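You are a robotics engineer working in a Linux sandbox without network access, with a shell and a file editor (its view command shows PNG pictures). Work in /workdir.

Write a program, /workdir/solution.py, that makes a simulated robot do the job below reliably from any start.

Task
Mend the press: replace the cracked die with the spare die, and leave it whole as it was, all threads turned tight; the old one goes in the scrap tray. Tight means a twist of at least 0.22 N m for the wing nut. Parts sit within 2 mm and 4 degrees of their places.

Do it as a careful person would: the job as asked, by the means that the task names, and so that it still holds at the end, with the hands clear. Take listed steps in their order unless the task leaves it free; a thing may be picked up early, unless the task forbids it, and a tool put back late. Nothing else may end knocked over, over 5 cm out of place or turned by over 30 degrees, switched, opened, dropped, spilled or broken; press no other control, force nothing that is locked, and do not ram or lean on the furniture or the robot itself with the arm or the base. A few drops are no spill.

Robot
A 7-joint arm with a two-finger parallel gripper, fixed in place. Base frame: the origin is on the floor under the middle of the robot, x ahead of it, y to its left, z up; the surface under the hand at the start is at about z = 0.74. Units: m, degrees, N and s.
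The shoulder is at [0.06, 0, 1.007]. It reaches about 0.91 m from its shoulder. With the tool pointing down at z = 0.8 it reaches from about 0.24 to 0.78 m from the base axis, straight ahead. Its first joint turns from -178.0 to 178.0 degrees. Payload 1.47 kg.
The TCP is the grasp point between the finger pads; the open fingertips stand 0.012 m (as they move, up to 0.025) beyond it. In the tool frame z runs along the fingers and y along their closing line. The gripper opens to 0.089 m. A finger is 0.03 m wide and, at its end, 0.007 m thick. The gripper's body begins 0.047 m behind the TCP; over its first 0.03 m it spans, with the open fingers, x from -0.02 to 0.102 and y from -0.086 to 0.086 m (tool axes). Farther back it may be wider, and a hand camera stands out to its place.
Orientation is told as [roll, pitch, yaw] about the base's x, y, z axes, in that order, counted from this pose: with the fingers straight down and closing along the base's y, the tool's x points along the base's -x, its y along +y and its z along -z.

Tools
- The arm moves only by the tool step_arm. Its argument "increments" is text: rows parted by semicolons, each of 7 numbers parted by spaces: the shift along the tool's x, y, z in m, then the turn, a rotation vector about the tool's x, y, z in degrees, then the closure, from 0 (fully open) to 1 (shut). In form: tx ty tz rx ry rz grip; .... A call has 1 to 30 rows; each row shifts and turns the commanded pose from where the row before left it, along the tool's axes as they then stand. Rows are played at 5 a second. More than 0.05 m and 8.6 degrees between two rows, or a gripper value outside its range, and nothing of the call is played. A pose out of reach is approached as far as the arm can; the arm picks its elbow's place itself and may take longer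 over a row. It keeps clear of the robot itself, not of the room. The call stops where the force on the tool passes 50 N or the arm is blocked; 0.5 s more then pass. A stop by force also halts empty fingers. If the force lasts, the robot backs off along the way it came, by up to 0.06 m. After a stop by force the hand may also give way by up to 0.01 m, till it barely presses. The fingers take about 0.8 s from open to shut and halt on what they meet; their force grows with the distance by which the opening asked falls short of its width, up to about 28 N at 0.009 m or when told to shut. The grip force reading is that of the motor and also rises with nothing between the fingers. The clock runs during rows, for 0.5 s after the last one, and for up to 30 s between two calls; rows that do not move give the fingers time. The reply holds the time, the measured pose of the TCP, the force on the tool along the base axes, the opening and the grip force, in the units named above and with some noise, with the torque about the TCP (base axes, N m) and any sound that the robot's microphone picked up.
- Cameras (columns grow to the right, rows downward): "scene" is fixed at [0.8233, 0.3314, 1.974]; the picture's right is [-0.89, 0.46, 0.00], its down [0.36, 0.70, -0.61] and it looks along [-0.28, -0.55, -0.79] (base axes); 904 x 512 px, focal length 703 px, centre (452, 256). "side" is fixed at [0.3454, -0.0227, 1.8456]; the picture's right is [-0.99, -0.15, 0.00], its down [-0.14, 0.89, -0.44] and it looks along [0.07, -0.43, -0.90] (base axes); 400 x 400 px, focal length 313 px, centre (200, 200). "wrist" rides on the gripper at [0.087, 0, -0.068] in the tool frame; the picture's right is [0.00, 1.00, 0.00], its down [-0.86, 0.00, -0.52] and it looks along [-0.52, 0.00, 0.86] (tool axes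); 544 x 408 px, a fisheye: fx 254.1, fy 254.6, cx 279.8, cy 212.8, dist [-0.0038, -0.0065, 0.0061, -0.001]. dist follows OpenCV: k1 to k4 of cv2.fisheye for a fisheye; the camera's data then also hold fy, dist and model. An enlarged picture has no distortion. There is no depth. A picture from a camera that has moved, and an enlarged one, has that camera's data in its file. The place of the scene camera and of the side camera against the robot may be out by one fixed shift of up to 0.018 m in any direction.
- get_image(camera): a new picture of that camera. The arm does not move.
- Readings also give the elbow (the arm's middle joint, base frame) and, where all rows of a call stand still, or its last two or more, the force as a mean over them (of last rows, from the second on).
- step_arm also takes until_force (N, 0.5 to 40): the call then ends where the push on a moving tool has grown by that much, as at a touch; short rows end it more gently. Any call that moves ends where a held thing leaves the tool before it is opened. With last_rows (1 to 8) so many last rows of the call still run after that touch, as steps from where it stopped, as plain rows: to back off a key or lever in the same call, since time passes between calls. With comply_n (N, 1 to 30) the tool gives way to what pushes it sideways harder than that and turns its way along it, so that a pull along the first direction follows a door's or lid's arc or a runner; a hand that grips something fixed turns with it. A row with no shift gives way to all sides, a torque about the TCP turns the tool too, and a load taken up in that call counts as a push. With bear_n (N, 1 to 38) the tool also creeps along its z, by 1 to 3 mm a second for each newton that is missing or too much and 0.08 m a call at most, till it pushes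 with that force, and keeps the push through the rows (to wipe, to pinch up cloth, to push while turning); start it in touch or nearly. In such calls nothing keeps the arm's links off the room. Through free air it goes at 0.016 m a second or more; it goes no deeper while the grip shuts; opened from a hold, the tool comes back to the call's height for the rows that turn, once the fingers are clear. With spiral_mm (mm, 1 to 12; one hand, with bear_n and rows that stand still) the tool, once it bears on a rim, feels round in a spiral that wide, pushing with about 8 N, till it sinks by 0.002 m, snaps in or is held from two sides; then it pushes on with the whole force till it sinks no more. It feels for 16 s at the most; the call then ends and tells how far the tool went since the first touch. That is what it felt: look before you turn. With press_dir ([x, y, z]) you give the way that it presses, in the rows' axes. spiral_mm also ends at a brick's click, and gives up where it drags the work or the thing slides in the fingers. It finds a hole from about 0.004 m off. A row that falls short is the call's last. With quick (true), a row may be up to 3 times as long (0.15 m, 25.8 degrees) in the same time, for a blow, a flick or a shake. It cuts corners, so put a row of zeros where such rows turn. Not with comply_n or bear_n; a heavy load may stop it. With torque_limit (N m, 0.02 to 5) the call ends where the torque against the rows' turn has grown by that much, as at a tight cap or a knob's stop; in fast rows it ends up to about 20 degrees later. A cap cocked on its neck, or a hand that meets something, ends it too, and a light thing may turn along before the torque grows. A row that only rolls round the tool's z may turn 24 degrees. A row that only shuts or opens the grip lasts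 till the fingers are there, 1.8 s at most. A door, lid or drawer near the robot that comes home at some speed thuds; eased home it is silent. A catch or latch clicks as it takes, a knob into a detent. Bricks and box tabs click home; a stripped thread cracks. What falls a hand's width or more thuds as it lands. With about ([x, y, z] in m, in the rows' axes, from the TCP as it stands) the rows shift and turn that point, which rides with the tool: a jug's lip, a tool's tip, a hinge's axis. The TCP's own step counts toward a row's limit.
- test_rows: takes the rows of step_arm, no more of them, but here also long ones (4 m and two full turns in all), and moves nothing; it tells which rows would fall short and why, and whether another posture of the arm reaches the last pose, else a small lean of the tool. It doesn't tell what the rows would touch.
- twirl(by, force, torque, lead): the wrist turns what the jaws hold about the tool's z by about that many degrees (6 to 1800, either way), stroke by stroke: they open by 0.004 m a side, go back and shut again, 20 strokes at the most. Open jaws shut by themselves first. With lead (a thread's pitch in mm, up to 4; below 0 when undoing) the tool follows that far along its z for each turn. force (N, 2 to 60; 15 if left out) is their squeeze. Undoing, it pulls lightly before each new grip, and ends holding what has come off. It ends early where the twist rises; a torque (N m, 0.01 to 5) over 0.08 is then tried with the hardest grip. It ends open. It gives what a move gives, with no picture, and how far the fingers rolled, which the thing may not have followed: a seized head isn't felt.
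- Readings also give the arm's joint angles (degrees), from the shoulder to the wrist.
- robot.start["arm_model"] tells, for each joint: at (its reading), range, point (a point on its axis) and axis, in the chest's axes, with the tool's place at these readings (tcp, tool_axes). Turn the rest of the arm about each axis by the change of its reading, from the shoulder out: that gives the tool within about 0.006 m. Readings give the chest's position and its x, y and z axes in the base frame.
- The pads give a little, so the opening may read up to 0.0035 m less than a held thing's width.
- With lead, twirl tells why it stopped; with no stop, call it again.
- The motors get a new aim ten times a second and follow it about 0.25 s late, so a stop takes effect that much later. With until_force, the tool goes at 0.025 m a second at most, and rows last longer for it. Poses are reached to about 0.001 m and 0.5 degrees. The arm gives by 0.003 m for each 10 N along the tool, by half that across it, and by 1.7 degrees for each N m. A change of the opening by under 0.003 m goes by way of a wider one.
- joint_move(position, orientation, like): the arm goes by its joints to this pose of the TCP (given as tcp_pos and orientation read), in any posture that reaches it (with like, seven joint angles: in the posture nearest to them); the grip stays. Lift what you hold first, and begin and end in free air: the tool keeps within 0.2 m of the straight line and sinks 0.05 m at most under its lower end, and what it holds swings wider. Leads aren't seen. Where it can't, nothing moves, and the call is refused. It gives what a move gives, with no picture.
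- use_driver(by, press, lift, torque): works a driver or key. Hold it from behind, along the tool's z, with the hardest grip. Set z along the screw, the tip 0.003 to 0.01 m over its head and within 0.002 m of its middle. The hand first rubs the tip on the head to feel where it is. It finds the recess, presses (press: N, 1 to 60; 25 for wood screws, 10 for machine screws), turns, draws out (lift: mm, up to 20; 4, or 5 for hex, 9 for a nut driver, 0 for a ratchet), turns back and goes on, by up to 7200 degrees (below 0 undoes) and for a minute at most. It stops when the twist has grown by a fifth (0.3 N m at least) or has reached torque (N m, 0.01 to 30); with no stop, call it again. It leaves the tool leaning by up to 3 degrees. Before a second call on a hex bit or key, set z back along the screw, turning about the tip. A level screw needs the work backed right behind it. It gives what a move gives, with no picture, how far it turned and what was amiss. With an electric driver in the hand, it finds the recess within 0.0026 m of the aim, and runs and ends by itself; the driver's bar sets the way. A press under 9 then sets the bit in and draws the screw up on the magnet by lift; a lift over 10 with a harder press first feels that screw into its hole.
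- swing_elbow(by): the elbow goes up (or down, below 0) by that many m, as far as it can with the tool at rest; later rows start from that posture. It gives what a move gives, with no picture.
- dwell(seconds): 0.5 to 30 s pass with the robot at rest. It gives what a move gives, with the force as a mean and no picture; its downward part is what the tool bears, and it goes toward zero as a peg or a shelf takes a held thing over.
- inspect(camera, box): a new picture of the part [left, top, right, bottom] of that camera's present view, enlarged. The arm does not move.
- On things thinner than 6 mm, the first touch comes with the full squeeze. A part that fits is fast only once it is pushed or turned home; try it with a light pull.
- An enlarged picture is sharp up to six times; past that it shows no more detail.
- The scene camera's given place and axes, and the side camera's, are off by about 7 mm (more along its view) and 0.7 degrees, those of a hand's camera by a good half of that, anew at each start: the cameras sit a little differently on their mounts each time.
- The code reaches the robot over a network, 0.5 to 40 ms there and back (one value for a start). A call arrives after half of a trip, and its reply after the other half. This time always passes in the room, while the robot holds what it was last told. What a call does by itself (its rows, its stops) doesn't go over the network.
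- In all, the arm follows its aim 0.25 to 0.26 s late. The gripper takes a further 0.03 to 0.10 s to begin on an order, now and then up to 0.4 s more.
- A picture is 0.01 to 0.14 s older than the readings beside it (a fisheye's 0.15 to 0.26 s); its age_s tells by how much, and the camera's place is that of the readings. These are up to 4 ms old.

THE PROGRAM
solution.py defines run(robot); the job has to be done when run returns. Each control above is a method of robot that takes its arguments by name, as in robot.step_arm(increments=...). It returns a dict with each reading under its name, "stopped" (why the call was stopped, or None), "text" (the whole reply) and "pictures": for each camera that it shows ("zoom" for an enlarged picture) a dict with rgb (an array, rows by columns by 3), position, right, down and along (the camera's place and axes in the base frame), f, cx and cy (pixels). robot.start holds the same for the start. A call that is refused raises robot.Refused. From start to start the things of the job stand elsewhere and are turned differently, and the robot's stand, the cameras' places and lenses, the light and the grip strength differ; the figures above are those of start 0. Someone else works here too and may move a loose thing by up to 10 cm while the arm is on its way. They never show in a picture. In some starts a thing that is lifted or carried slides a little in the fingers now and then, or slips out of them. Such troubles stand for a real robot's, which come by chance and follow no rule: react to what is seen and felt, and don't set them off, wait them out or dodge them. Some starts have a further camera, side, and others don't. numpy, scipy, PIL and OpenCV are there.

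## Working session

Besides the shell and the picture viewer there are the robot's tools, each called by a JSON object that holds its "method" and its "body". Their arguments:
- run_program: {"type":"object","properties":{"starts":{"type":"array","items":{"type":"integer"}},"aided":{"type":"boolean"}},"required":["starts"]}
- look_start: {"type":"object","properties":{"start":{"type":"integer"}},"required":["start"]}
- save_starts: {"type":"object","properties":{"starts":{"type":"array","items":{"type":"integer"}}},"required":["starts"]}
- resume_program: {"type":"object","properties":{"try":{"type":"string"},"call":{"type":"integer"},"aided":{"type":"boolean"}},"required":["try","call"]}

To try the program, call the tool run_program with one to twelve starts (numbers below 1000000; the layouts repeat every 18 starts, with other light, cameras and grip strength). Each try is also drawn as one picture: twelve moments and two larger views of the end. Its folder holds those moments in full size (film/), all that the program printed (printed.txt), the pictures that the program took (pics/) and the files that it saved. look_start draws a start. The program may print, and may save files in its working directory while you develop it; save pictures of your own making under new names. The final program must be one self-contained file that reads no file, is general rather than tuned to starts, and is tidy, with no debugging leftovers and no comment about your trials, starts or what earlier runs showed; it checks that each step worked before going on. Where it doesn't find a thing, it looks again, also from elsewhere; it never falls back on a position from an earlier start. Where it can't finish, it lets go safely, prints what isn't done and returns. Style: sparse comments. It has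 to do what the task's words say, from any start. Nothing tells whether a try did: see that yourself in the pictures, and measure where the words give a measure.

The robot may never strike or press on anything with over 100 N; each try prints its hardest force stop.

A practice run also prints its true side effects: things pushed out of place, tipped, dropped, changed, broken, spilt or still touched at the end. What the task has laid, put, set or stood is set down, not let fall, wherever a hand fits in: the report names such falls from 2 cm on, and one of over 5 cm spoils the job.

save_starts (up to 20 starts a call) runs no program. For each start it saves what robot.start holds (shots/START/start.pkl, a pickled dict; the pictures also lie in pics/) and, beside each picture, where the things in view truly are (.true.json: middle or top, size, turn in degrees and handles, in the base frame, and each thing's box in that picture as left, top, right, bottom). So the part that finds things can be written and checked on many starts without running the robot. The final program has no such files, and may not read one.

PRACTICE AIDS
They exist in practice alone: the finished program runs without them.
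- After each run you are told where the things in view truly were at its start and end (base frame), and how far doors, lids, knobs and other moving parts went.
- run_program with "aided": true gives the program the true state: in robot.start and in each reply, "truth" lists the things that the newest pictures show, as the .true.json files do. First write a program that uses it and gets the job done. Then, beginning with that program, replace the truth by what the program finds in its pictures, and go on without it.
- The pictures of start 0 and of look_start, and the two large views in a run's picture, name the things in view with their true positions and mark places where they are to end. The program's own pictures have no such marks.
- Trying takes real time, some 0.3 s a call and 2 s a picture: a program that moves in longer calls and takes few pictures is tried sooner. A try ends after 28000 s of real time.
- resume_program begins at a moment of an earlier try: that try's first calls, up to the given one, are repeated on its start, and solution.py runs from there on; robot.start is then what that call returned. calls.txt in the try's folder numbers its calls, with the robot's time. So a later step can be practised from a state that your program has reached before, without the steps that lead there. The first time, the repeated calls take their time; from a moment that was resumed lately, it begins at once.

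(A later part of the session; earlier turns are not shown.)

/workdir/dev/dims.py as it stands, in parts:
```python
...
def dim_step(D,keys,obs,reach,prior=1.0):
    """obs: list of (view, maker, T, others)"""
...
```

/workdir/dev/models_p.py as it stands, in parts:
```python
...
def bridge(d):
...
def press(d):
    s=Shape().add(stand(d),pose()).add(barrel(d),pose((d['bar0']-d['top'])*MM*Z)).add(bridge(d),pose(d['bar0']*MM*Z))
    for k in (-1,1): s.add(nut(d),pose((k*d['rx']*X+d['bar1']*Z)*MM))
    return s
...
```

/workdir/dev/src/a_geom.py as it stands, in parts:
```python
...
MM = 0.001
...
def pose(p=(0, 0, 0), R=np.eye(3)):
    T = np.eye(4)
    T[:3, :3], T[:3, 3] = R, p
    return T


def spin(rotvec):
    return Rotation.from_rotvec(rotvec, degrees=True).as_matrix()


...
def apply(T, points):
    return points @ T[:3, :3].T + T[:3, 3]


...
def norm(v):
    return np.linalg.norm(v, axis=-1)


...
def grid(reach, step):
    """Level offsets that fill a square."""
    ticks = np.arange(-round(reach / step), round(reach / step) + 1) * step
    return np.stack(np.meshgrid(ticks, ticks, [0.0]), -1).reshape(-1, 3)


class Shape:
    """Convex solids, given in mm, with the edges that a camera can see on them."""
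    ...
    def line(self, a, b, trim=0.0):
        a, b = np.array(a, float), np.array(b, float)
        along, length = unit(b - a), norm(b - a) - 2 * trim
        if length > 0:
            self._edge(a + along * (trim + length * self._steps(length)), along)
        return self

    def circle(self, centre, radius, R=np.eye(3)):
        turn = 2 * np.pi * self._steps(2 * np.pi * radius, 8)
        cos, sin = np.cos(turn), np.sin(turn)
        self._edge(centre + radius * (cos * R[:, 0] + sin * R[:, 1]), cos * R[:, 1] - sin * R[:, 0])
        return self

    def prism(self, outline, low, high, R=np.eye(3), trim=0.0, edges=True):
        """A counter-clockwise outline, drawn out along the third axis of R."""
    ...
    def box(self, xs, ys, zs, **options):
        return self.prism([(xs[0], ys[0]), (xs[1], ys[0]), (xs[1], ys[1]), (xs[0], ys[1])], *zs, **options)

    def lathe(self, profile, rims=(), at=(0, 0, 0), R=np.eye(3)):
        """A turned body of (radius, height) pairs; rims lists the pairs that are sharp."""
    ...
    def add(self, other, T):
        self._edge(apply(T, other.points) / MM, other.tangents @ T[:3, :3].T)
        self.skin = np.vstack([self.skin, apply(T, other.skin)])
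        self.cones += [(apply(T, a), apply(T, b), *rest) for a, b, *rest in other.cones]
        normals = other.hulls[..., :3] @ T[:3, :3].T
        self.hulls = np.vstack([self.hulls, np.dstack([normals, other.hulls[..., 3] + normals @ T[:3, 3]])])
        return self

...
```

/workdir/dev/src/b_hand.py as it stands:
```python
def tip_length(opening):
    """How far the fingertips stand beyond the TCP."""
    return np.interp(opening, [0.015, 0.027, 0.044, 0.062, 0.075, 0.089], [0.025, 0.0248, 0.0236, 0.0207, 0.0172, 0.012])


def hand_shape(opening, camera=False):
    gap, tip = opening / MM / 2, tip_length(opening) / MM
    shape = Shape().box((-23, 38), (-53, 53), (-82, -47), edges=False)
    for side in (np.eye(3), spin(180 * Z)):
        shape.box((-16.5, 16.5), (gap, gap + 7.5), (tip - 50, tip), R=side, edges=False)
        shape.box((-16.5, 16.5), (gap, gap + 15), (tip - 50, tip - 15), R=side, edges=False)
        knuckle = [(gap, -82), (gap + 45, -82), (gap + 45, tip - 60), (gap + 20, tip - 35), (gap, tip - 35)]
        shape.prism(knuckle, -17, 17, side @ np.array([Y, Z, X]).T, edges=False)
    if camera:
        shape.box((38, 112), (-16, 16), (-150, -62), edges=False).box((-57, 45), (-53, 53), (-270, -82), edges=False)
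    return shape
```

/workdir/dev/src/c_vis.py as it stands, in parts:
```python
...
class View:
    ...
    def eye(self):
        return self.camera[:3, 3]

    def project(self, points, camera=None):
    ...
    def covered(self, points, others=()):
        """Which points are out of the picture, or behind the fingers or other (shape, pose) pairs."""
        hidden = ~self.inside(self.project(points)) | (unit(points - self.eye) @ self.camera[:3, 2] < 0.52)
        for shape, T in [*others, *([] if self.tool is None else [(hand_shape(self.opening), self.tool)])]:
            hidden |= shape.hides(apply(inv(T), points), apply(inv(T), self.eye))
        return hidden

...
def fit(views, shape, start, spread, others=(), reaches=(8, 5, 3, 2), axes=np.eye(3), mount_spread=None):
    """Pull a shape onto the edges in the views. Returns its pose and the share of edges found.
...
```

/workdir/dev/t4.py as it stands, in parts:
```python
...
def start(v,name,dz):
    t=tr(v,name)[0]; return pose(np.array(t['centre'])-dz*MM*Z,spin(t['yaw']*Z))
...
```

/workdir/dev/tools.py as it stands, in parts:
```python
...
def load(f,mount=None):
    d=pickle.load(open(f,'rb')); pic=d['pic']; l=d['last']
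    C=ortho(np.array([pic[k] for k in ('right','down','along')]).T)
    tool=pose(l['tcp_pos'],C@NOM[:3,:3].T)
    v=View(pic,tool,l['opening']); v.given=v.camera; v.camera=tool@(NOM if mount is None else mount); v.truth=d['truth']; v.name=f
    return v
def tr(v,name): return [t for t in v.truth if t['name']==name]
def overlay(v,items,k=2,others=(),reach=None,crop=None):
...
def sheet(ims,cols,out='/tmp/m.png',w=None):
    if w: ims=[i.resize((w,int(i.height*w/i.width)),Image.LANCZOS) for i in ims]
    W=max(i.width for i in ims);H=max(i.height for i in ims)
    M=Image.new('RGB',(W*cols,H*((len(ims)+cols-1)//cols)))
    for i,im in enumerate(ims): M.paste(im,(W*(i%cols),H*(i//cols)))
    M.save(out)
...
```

View /tmp/m.png

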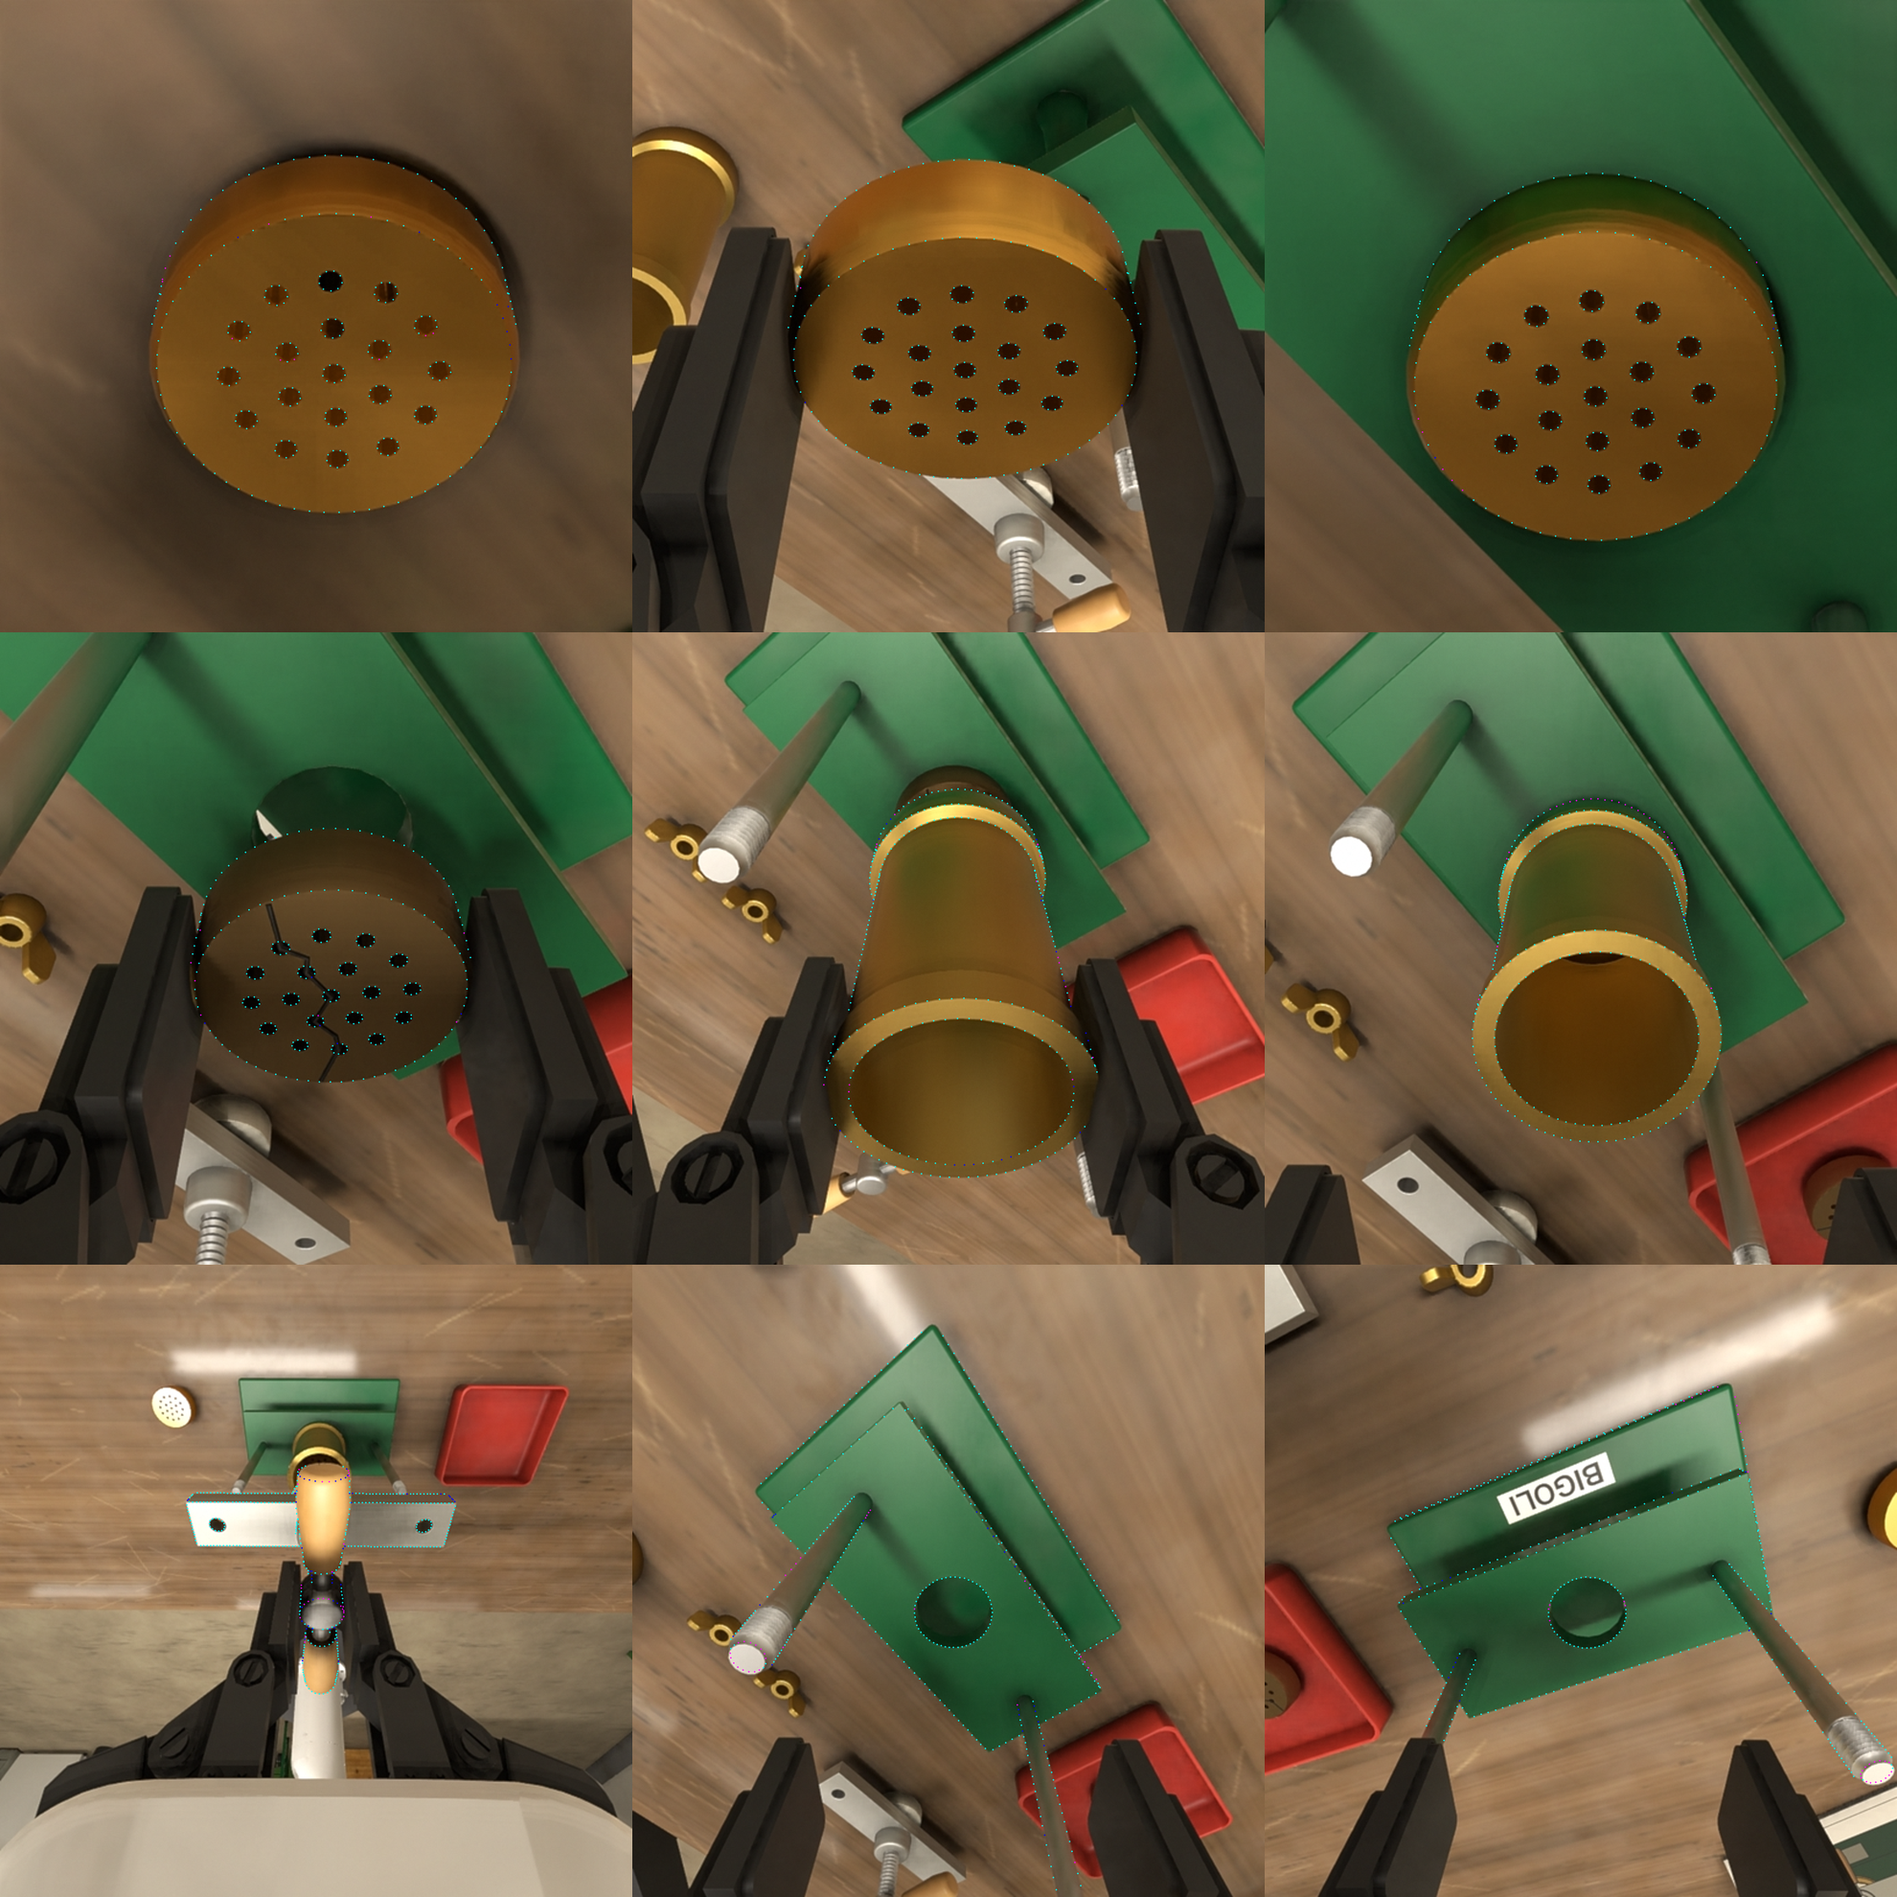

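```bash
cd /workdir/dev && cat >> models_p.py <<'EOF'
def nut(d):
    s=Shape(1).lathe([(d['nut0'],0),(d['nut1'],d['nuth'])],[0,1]).circle(d['nuth']*Z,d['nutb'])
    W=[(d[f'wx{i}'],d[f'wz{i}']) for i in range(7)]
    for side in (np.eye(3),spin(180*Z)): s.prism(W,-d['wt'],d['wt'],side@spin(90*X))
    return s
def tray(d):
    s=Shape(4); a,b,h=d['to'],d['ti'],d['th']
    for k in range(4):
        R=spin(90*k*Z); s.box((-a,a),(b,a),(0,h),R=R,edges=False)
        for y,z in ((a,h),(b,h),(d['tb'],d['tbz']),(d['tf'],4)): s.line(R@[-50,y,z],R@[50,y,z])
    return s
EOF
cat > t5.py <<'EOF'
import time
for f in ['models_p.py','src/b_hand.py','src/c_vis.py','tools.py','dims.py']: exec(open('/workdir/dev/'+f).read())
D,M=pickle.load(open('/tmp/D2.pkl','rb'))
for i,(x,z) in enumerate([(6,2),(13,5.5),(19.5,14),(19.5,19),(17,21.5),(13,21),(6,10.5)]): D[f'wx{i}'],D[f'wz{i}']=x,z
D.update(wt=2,to=60,ti=57,th=30,tb=60,tbz=1,tf=56)
obs=[];tobs=[]
for st in [18,21,23,25,28,30]:
    vs=[load(f,M[st]) for f in sorted(glob.glob(f'/workdir/runs/017_start{st}/cal*.pkl'))]
    t=tr(vs[0],'brass barrel')[0]; T=pose([*t['centre'][:2],0.74],spin(t['yaw']*Z))
    T,sc=fit(vs,press(D),T,[20,20,20,.05,.05,10],reaches=(5,3,2))
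    for k in (-1,1):
        for v in vs: obs.append((v,nut,T@pose((k*60*X+178*Z)*MM),[(bridge(D),T@pose(166*MM*Z))]))
    t=[x for v in vs for x in tr(v,'scrap tray')][0]; U=pose([*t.get('top',t.get('centre'))[:2],0.74],spin(t['yaw']*Z))
    U,sc=fit(vs,tray(D),U,[5,5,.1,.1,.1,3],others=[(press(D),T)]); print(t,U[:3,3]*1000,sc)
    tobs+=[(v,tray,U,[(press(D),T)]) for v in vs]
for it in range(6):
    keys=[f'w{a}{i}' for i in range(7) for a in 'xz']+['wt','nut0','nut1','nuth','nutb']; keys=[k for k in keys if k not in('wx0','wx6')]
    sd=dim_step(D,keys,obs,4 if it<3 else 2.5,0.5)
    k2='to ti th tb tf'.split(); sd.update(dim_step(D,k2,tobs,3))
print({k:(round(float(D[k]),2),round(float(sd[k]),2)) for k in keys+k2})
ims=[]
for v,mk,T,o in [obs[i] for i in (8,10,11,12,14,16,18,19,20,22,23,15)]:
    u=v.project(apply(T,10*MM*Z)).astype(int); ims.append(overlay(v,[(mk(D),T)],4,o,crop=[u[0]-55,u[1]-55,u[0]+55,u[1]+55]))
for v,mk,T,o in tobs[4:8]:
    u=v.project(apply(T,10*MM*Z)).astype(int); ims.append(overlay(v,[(mk(D),T)],2,o,crop=[u[0]-110,u[1]-110,u[0]+110,u[1]+110]))
sheet(ims,4)
pickle.dump((D,M),open('/tmp/D3.pkl','wb'))
EOF
python3 t5.py
```

```text
{'name': 'scrap tray', 'top': [0.173, -0.633, 0.744], 'size': [0.114, 0.114], 'yaw': -135.0} [ 174.13 -632.37  739.97] 0.6523543916245009
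{'name': 'scrap tray', 'top': [0.315, -0.633, 0.744], 'size': [0.114, 0.114], 'yaw': -135.0} [ 314.91 -633.33  740.  ] 0.698588653108115
{'name': 'scrap tray', 'top': [0.315, -0.562, 0.744], 'size': [0.114, 0.114], 'yaw': -135.0} [ 314.69 -561.28  739.97] 0.7138169121984254
{'name': 'scrap tray', 'top': [0.52, -0.175, 0.744], 'size': [0.114, 0.114], 'yaw': -90.0} [ 521.03 -174.85  740.  ] 0.6991515885665495
{'name': 'scrap tray', 'top': [0.315, -0.633, 0.744], 'size': [0.114, 0.114], 'yaw': -135.0} [ 314.4  -633.21  739.99] 0.6677344873653087
{'name': 'scrap tray', 'top': [0.244, -0.562, 0.744], 'size': [0.114, 0.114], 'yaw': -135.0} [ 244.04 -563.44  740.01] 0.6838745545328999
{'wz0': (-0.22, 0.41), 'wx1': (13.51, 0.25), 'wz1': (1.13, 0.27), 'wx2': (19.09, 0.09), 'wz2': (10.09, 0.26), 'wx3': (19.61, 0.07), 'wz3': (18.19, 0.24), 'wx4': (18.12, 0.1), 'wz4': (21.26, 0.13), 'wx5': (11.2, 0.08), 'wz5': (20.83, 0.12), 'wz6': (9.08, 0.27), 'wt': (1.81, 0.02), 'nut0': (8.85, 0.03), 'nut1': (7.43, 0.03), 'nuth': (11.24, 0.07), 'nutb': (4.33, 0.04), 'to': (60.12, 0.06), 'ti': (57.12, 0.06), 'th': (28.92, 0.1), 'tb': (59.5, 1.0), 'tf': (56.72, 0.1)}
```

View /tmp/m.png

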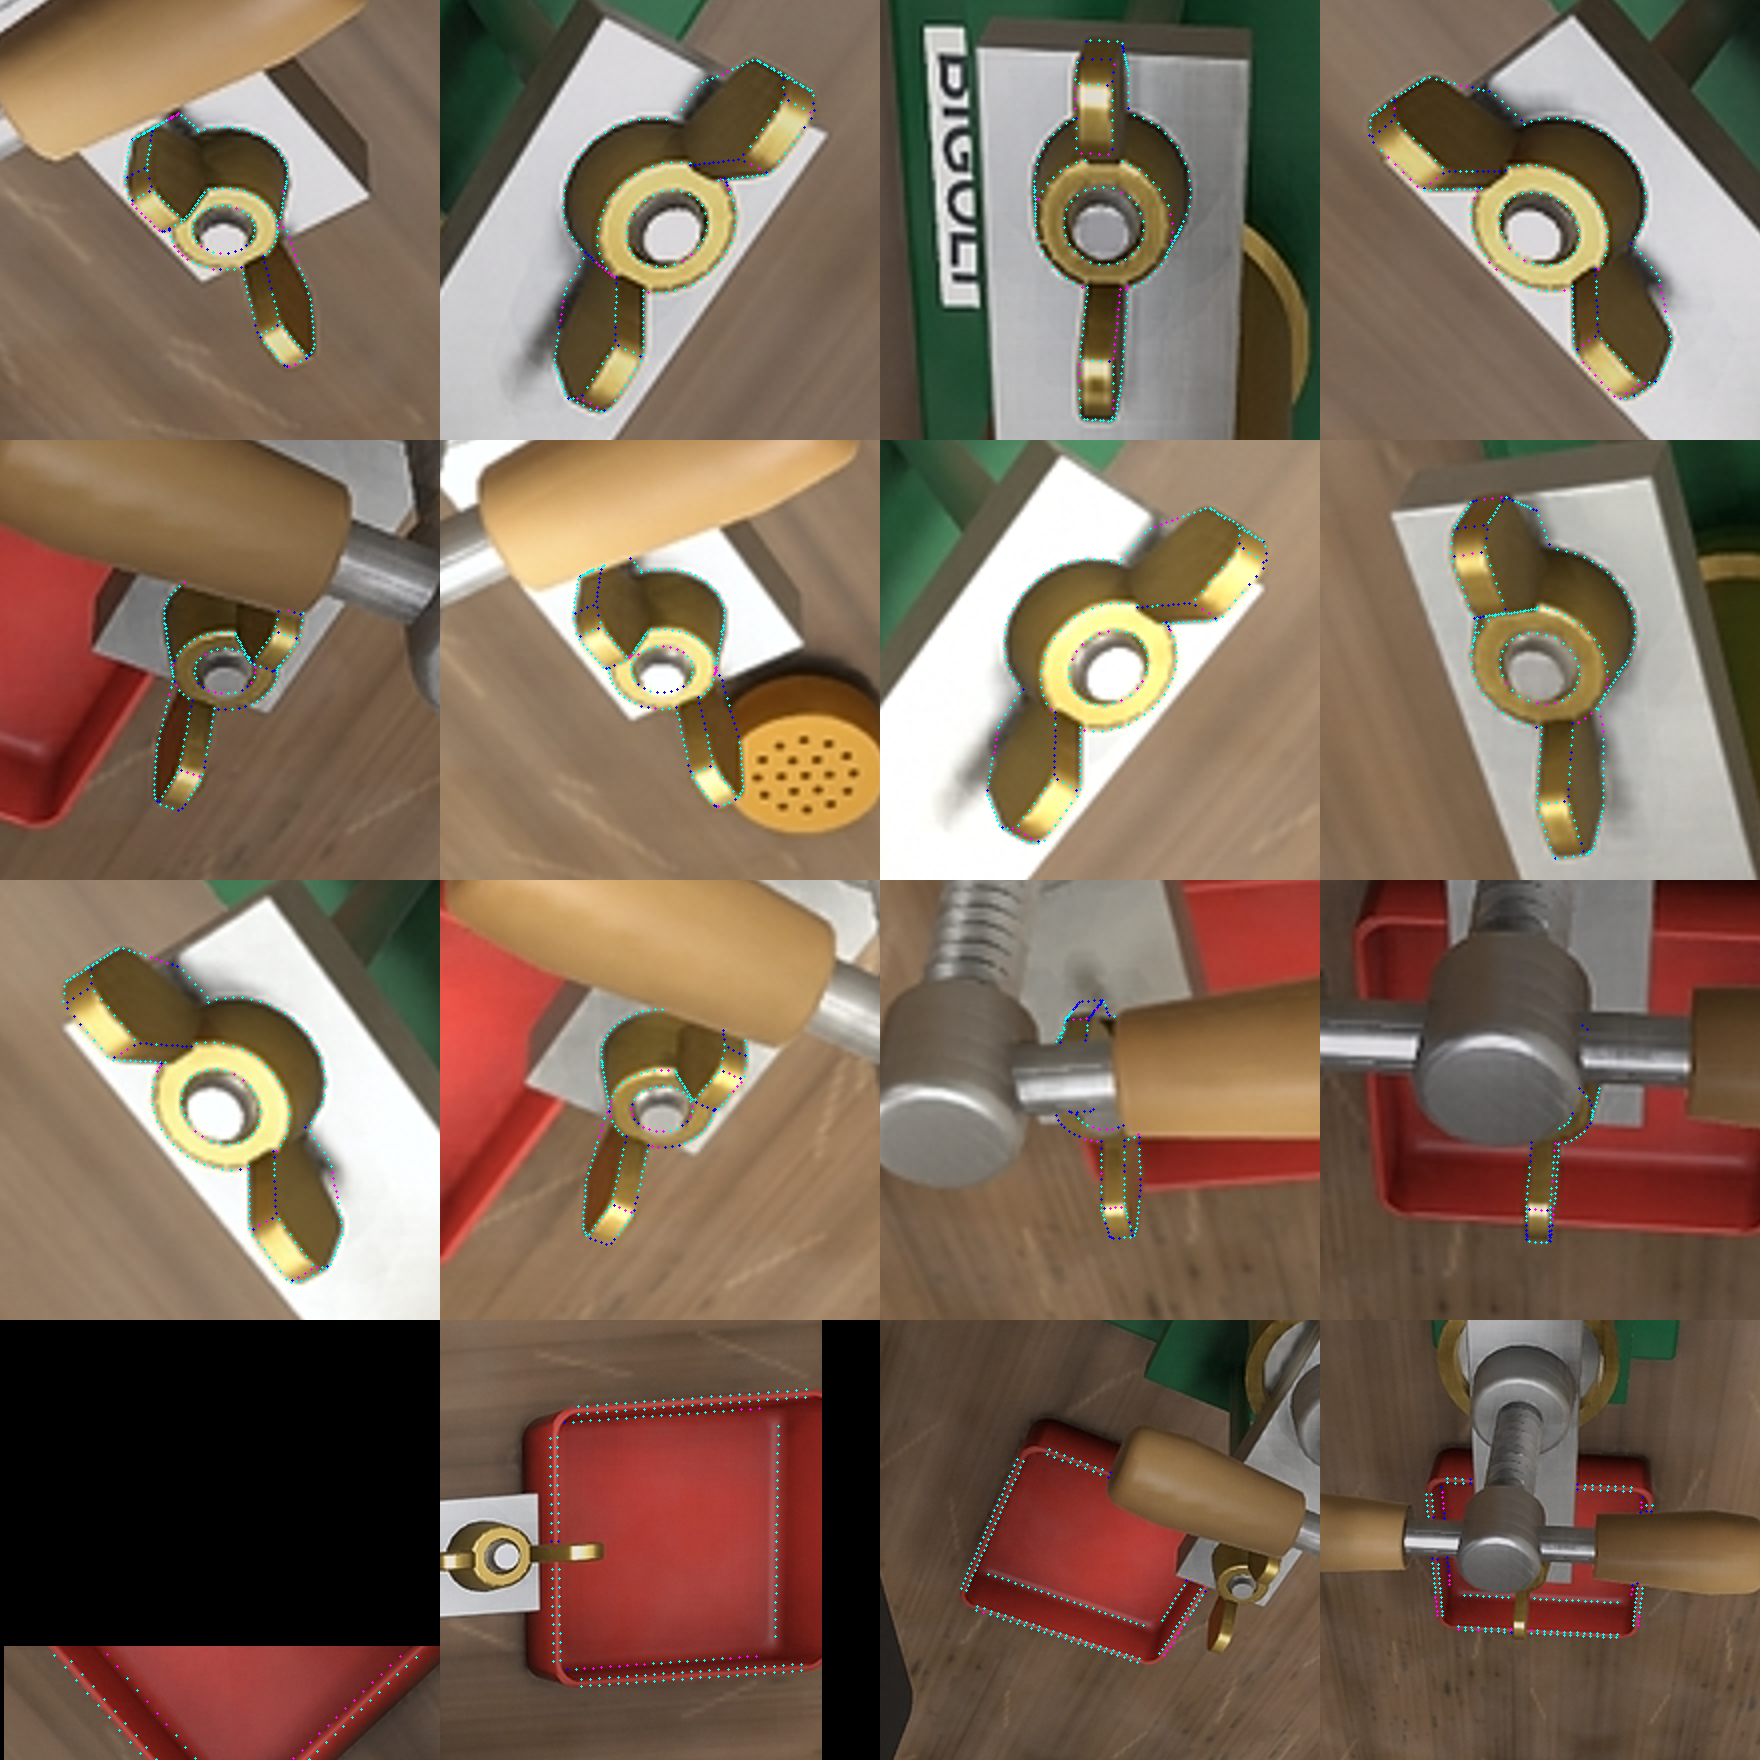

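```bash
cd /workdir/dev && cat > src/b_parts.py <<'EOF'
# ------------------------------------------------------------------- parts

STUD_X, SHELF_Z, BARREL_Z, BRIDGE_Z, NUT_Z, STUD_Z = 60, 72, 78, 166, 178, 191
PITCH = 1.25 * MM


def stand_shape():
    shape = Shape(4).box((-95.2, 95.2), (-60.2, 60.2), (0, 7), trim=5)
    shape.box((-78, 78), (-34, 34), (60, SHELF_Z), trim=1)
    shape.add(Shape(2).circle(SHELF_Z * Z, 17.45), pose())
    for x in (-STUD_X, STUD_X):
        shape.lathe([(3.95, SHELF_Z), (3.95, NUT_Z)], at=x * X)
        shape.add(Shape(1).lathe([(3.95, NUT_Z), (3.95, STUD_Z - 1), (3, STUD_Z)], [2], at=x * X), pose())
    return shape


def die_shape():
    shape = Shape(1.5).lathe([(17, -8), (17, 0), (23, 0), (23, 13), (21.85, 14)], [0, 2, 4])
    for radius, count in ((0, 1), (6.5, 6), (13, 12)):
        for k in range(count):
            shape.circle(spin(360 / count * k * Z) @ X * radius + 14 * Z, 1.37)
    return shape


def barrel_shape():
    profile = [(27, 0), (27, 11.3), (24, 14), (24, 80), (25.55, 80), (25.55, 88)]
    return Shape(2).lathe(profile, [0, 1, 2, 5]).circle(88 * Z, 21)


def bridge_shape():
    shape = Shape(2).box((-75, 75), (-14.95, 14.95), (0, 12), trim=1)
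    shape.lathe([(20.3, -18), (20.3, -8), (5.85, -8), (5.85, 0)], [0, 1])
    shape.lathe([(13.85, 12), (13.85, 24.5), (12.3, 26), (5.85, 26), (5.85, 61), (8.8, 61), (8.8, 77.5), (7.3, 79)], [0])
    handle = [(3.95, 9), (3.95, 20), (6.85, 20), (8.85, 44), (7.85, 55), (6.3, 56)]
    for side in (-1, 1):
        shape.add(Shape(1).circle(side * STUD_X * X + 12 * Z, 4.5), pose())
        shape.lathe(handle, [2], at=70.2 * Z, R=spin(90 * side * X))
    return shape


def nut_shape():
    shape = Shape(1).lathe([(8.85, 0), (7.4, 11.1)], [0, 1]).circle(11.1 * Z, 4.3)
    wing = [(6, 1), (19.2, 10), (19.6, 18.3), (18.1, 21.3), (11.3, 20.9), (6, 9.3)]
    for side in (np.eye(3), spin(180 * Z)):
        shape.prism(wing, -1.85, 1.85, side @ spin(90 * X))
    return shape


def tray_shape():
    shape = Shape(4)
    for k in range(4):
        side = spin(90 * k * Z)
        shape.box((-60, 60), (57, 60), (0, 29), R=side, edges=False)
        for y, z in ((60, 29), (57, 29), (60, 1), (56.7, 4)):
            shape.line(side @ [-50, y, z], side @ [50, y, z])
    return shape


def press_shape():
    shape = stand_shape().add(barrel_shape(), pose(BARREL_Z * Z * MM)).add(bridge_shape(), pose(BRIDGE_Z * Z * MM))
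    for x in (-STUD_X, STUD_X):
        shape.add(Shape(1).lathe([(8.85, 0), (7.4, 11.1)], [0, 1]), pose((x * X + NUT_Z * Z) * MM))
    return shape


EOF
cat > t6.py <<'EOF'
import time
for f in ['src/a_geom.py','src/b_parts.py','src/b_hand.py','src/c_vis.py','tools.py']: exec(open('/workdir/dev/'+f).read())
D,M=pickle.load(open('/tmp/D3.pkl','rb'))
for k in range(18):
    s=pickle.load(open(f'/workdir/shots/{k}/start.pkl','rb')); m=s['arm_model']
    print(k,s['tcp_pos'],s['orientation'],s['chest position'],np.array(m['point'][1]),s['joint angles'][0],s['joint angles'][6], s['pictures']['wrist']['rgb'].shape,round(s['pictures']['wrist']['f']))
print(s.keys(),m)
print(pickle.load(open('/workdir/runs/003_start13/g100.pkl','rb'))['last']['opening'])
def tint(rgb):
    log=np.log(np.asarray(rgb,np.float32)+10); return np.stack([log[...,0]-log[...,1],log[...,2]-log[...,1],0.15*log[...,1]],-1)
ims=[]
for st in [18,21,23,25,28,30]:
    v=load(f'/workdir/runs/017_start{st}/wide.pkl',M[st]); c=np.array(tr(v,'spare die')[0]['centre']); P=c*[1,1,0]+0.74*Z+grid(0.15,0.01); P=P[~v.covered(P)]
    px=v.project(P).astype(int); t=tint(cv2.GaussianBlur(v.rgb,(0,0),1)); w=np.median(t[px[:,1],px[:,0]],0); d=norm(t-w); print(w)
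    o=np.zeros_like(v.rgb); o[d>0.08]=(0,0,255); o[d>0.12]=(0,255,0); o[d>0.16]=(255,255,0); o[d>0.22]=(255,255,255)
    ims+=[Image.fromarray(v.rgb),Image.fromarray(o)]
sheet(ims,4,w=480)
EOF
python3 t6.py
```

```text
0 [-0.0004, -0.4232, 1.1617] [0.0, 0.0, 0.0] [0.0001, 0.0001, 1.0072] [0.06 0.   0.  ] -98.0 81.9 (408, 544, 3) 254
1 [0.0064, -0.4187, 1.1234] [0.0, 0.0, 0.0] [0.0, -0.0, 1.007] [0.06 0.   0.  ] -97.2 82.7 (408, 544, 3) 254
2 [0.2103, -0.3863, 1.1069] [0.0, 0.0, 0.0] [-0.0, 0.0, 1.0069] [0.06 0.   0.  ] -68.6 111.3 (408, 544, 3) 254
3 [0.3459, -0.3051, 1.1512] [0.0, 0.0, 0.0] [0.0001, 0.0, 1.007] [0.06 0.   0.  ] -24.0 136.2 (408, 544, 3) 254
4 [0.0867, -0.3995, 1.1403] [0.0, 0.0, 0.0] [0.0001, 0.0, 1.007] [0.06 0.   0.  ] -85.6 93.9 (408, 544, 3) 254
5 [0.3891, -0.2504, 1.1104] [0.0, 0.0, 0.0] [0.0002, -0.0, 1.007] [0.06 0.   0.  ] -33.5 143.3 (408, 544, 3) 254
6 [0.3468, -0.3065, 1.1126] [0.0, 0.0, 0.0] [0.0001, 0.0001, 1.0071] [0.06 0.   0.  ] -22.7 136.8 (408, 544, 3) 254
7 [0.4316, -0.0701, 1.1212] [0.0, 0.0, 0.1] [-0.0001, -0.0002, 1.0071] [0.06 0.   0.  ] -93.0 136.6 (408, 544, 3) 254
8 [0.2621, -0.3334, 1.1504] [0.0, 0.0, 0.0] [0.0001, 0.0, 1.0071] [0.06 0.   0.  ] -58.8 121.2 (408, 544, 3) 254
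9 [0.0834, -0.4952, 1.1323] [0.0, 0.0, 0.0] [0.0, 0.0001, 1.0069] [0.06 0.   0.  ] -86.4 92.6 (408, 544, 3) 254
10 [0.2143, -0.3732, 1.1711] [-0.1, 0.0, -0.1] [-0.0001, 0.0, 1.007] [0.06 0.   0.  ] -67.4 112.5 (408, 544, 3) 254
11 [0.4079, -0.1844, 1.1229] [0.0, 0.0, 0.0] [-0.0002, -0.0001, 1.0069] [0.06 0.   0.  ] -41.0 149.3 (408, 544, 3) 254
12 [0.3888, -0.0453, 1.1522] [0.0, 0.0, -0.1] [0.0002, 0.0001, 1.007] [0.06 0.   0.  ] -81.6 139.5 (408, 544, 3) 254
13 [0.2027, -0.3668, 1.1313] [0.0, 0.0, 0.0] [0.0, -0.0, 1.007] [0.06 0.   0.  ] -67.8 111.5 (408, 544, 3) 254
14 [0.1602, -0.4921, 1.0984] [0.0, 0.0, 0.0] [0.0, 0.0, 1.007] [0.06 0.   0.  ] -77.9 101.5 (408, 544, 3) 254
15 [0.3921, -0.268, 1.0929] [0.0, 0.0, 0.0] [0.0, -0.0, 1.007] [0.06 0.   0.  ] -35.9 141.5 (408, 544, 3) 254
16 [0.0972, -0.4725, 1.1302] [0.0, 0.0, 0.0] [0.0001, -0.0002, 1.0069] [0.06 0.   0.  ] -84.0 94.5 (408, 544, 3) 254
17 [-0.0442, -0.3578, 1.1961] [0.0, 0.0, 0.0] [0.0, -0.0002, 1.0071] [0.06 0.   0.  ] -105.2 74.0 (408, 544, 3) 254
dict_keys(['stopped', 'text', 't', 'tcp_pos', 'orientation', 'contact_force', 'moment', 'opening', 'gripper_force', 'joint angles', 'elbow', 'chest position', 'chest axes', 'pictures', 'arm_model']) {'at': [-105.17, -15.09, -0.83, 94.45, -0.22, 100.63, 73.99], 'range': [[-175.0, 175.0], [-116.0, 118.0], [-175.0, 175.0], [-3.0, 181.0], [-175.0, 175.0], [-95.0, 178.0], [-175.0, 175.0]], 'point': [[0.06, 0.0, 0.0], [0.06, 0.0, 0.0], [0.08, 0.0736, 0.2829], [0.066, 0.0249, 0.2966], [-0.0232, -0.2848, 0.4359], [-0.0232, -0.2848, 0.4359], [-0.0442, -0.3579, 0.3389]], 'axis': [[0.0, 0.0, 1.0], [0.9652, -0.2616, 0.0], [0.0681, 0.2512, 0.9655], [0.9614, -0.2752, 0.0038], [-0.2711, -0.9447, 0.1845], [0.9612, -0.2759, 0.0], [-0.0001, 0.0, -1.0]], 'slides': [False, False, False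, False, False, False, False], 'tcp': [-0.0442, -0.3579, 0.1891], 'tool_axes': [[-1.0, 0.0001, 0.0001], [0.0001, 1.0, 0.0], [-0.0001, 0.0, -1.0]]}
0.0
[ 0.21 -0.21  0.7 ]
[ 0.18 -0.18  0.69]
[ 0.16 -0.18  0.71]
[ 0.22 -0.27  0.69]
[ 0.13 -0.17  0.73]
[ 0.16 -0.13  0.72]
```

View /tmp/m.png

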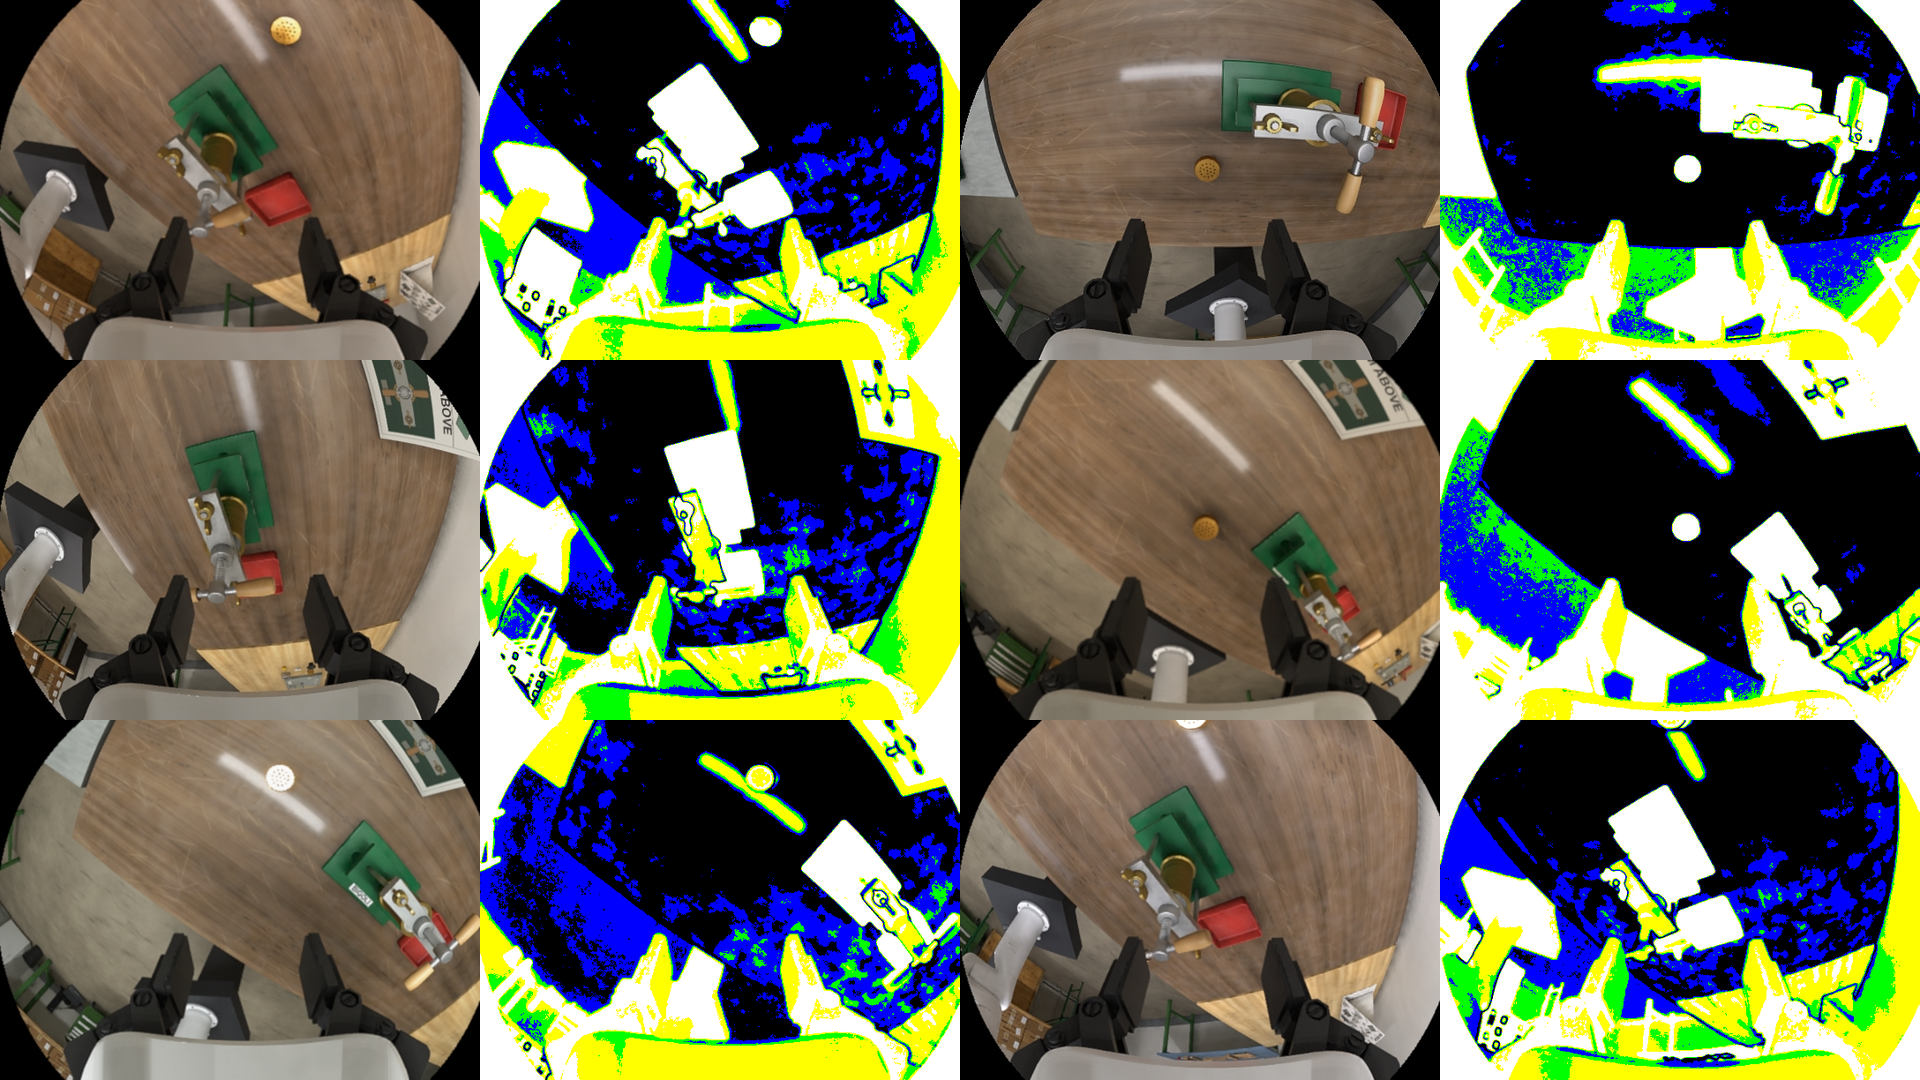

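```bash
cd /workdir/dev && sed -i 's/return np.stack(\[log\[...,0\]-log\[...,1\],log\[...,2\]-log\[...,1\],0.15\*log\[...,1\]\],-1)/return log@np.array([[2.5,-5,2.5],[0.7,0,-0.7],[0,0.15,0]]).T.astype(np.float32)/; s/(0,0),1))/(0,0),1.5))/; /^for k in range(18)/,/^print(pickle/d' t6.py && python3 t6.py
```

```text
[-0.    0.29  0.7 ]
[-0.01  0.25  0.69]
[-0.05  0.24  0.71]
[-0.13  0.34  0.69]
[-0.11  0.21  0.73]
[0.06 0.2  0.72]
```

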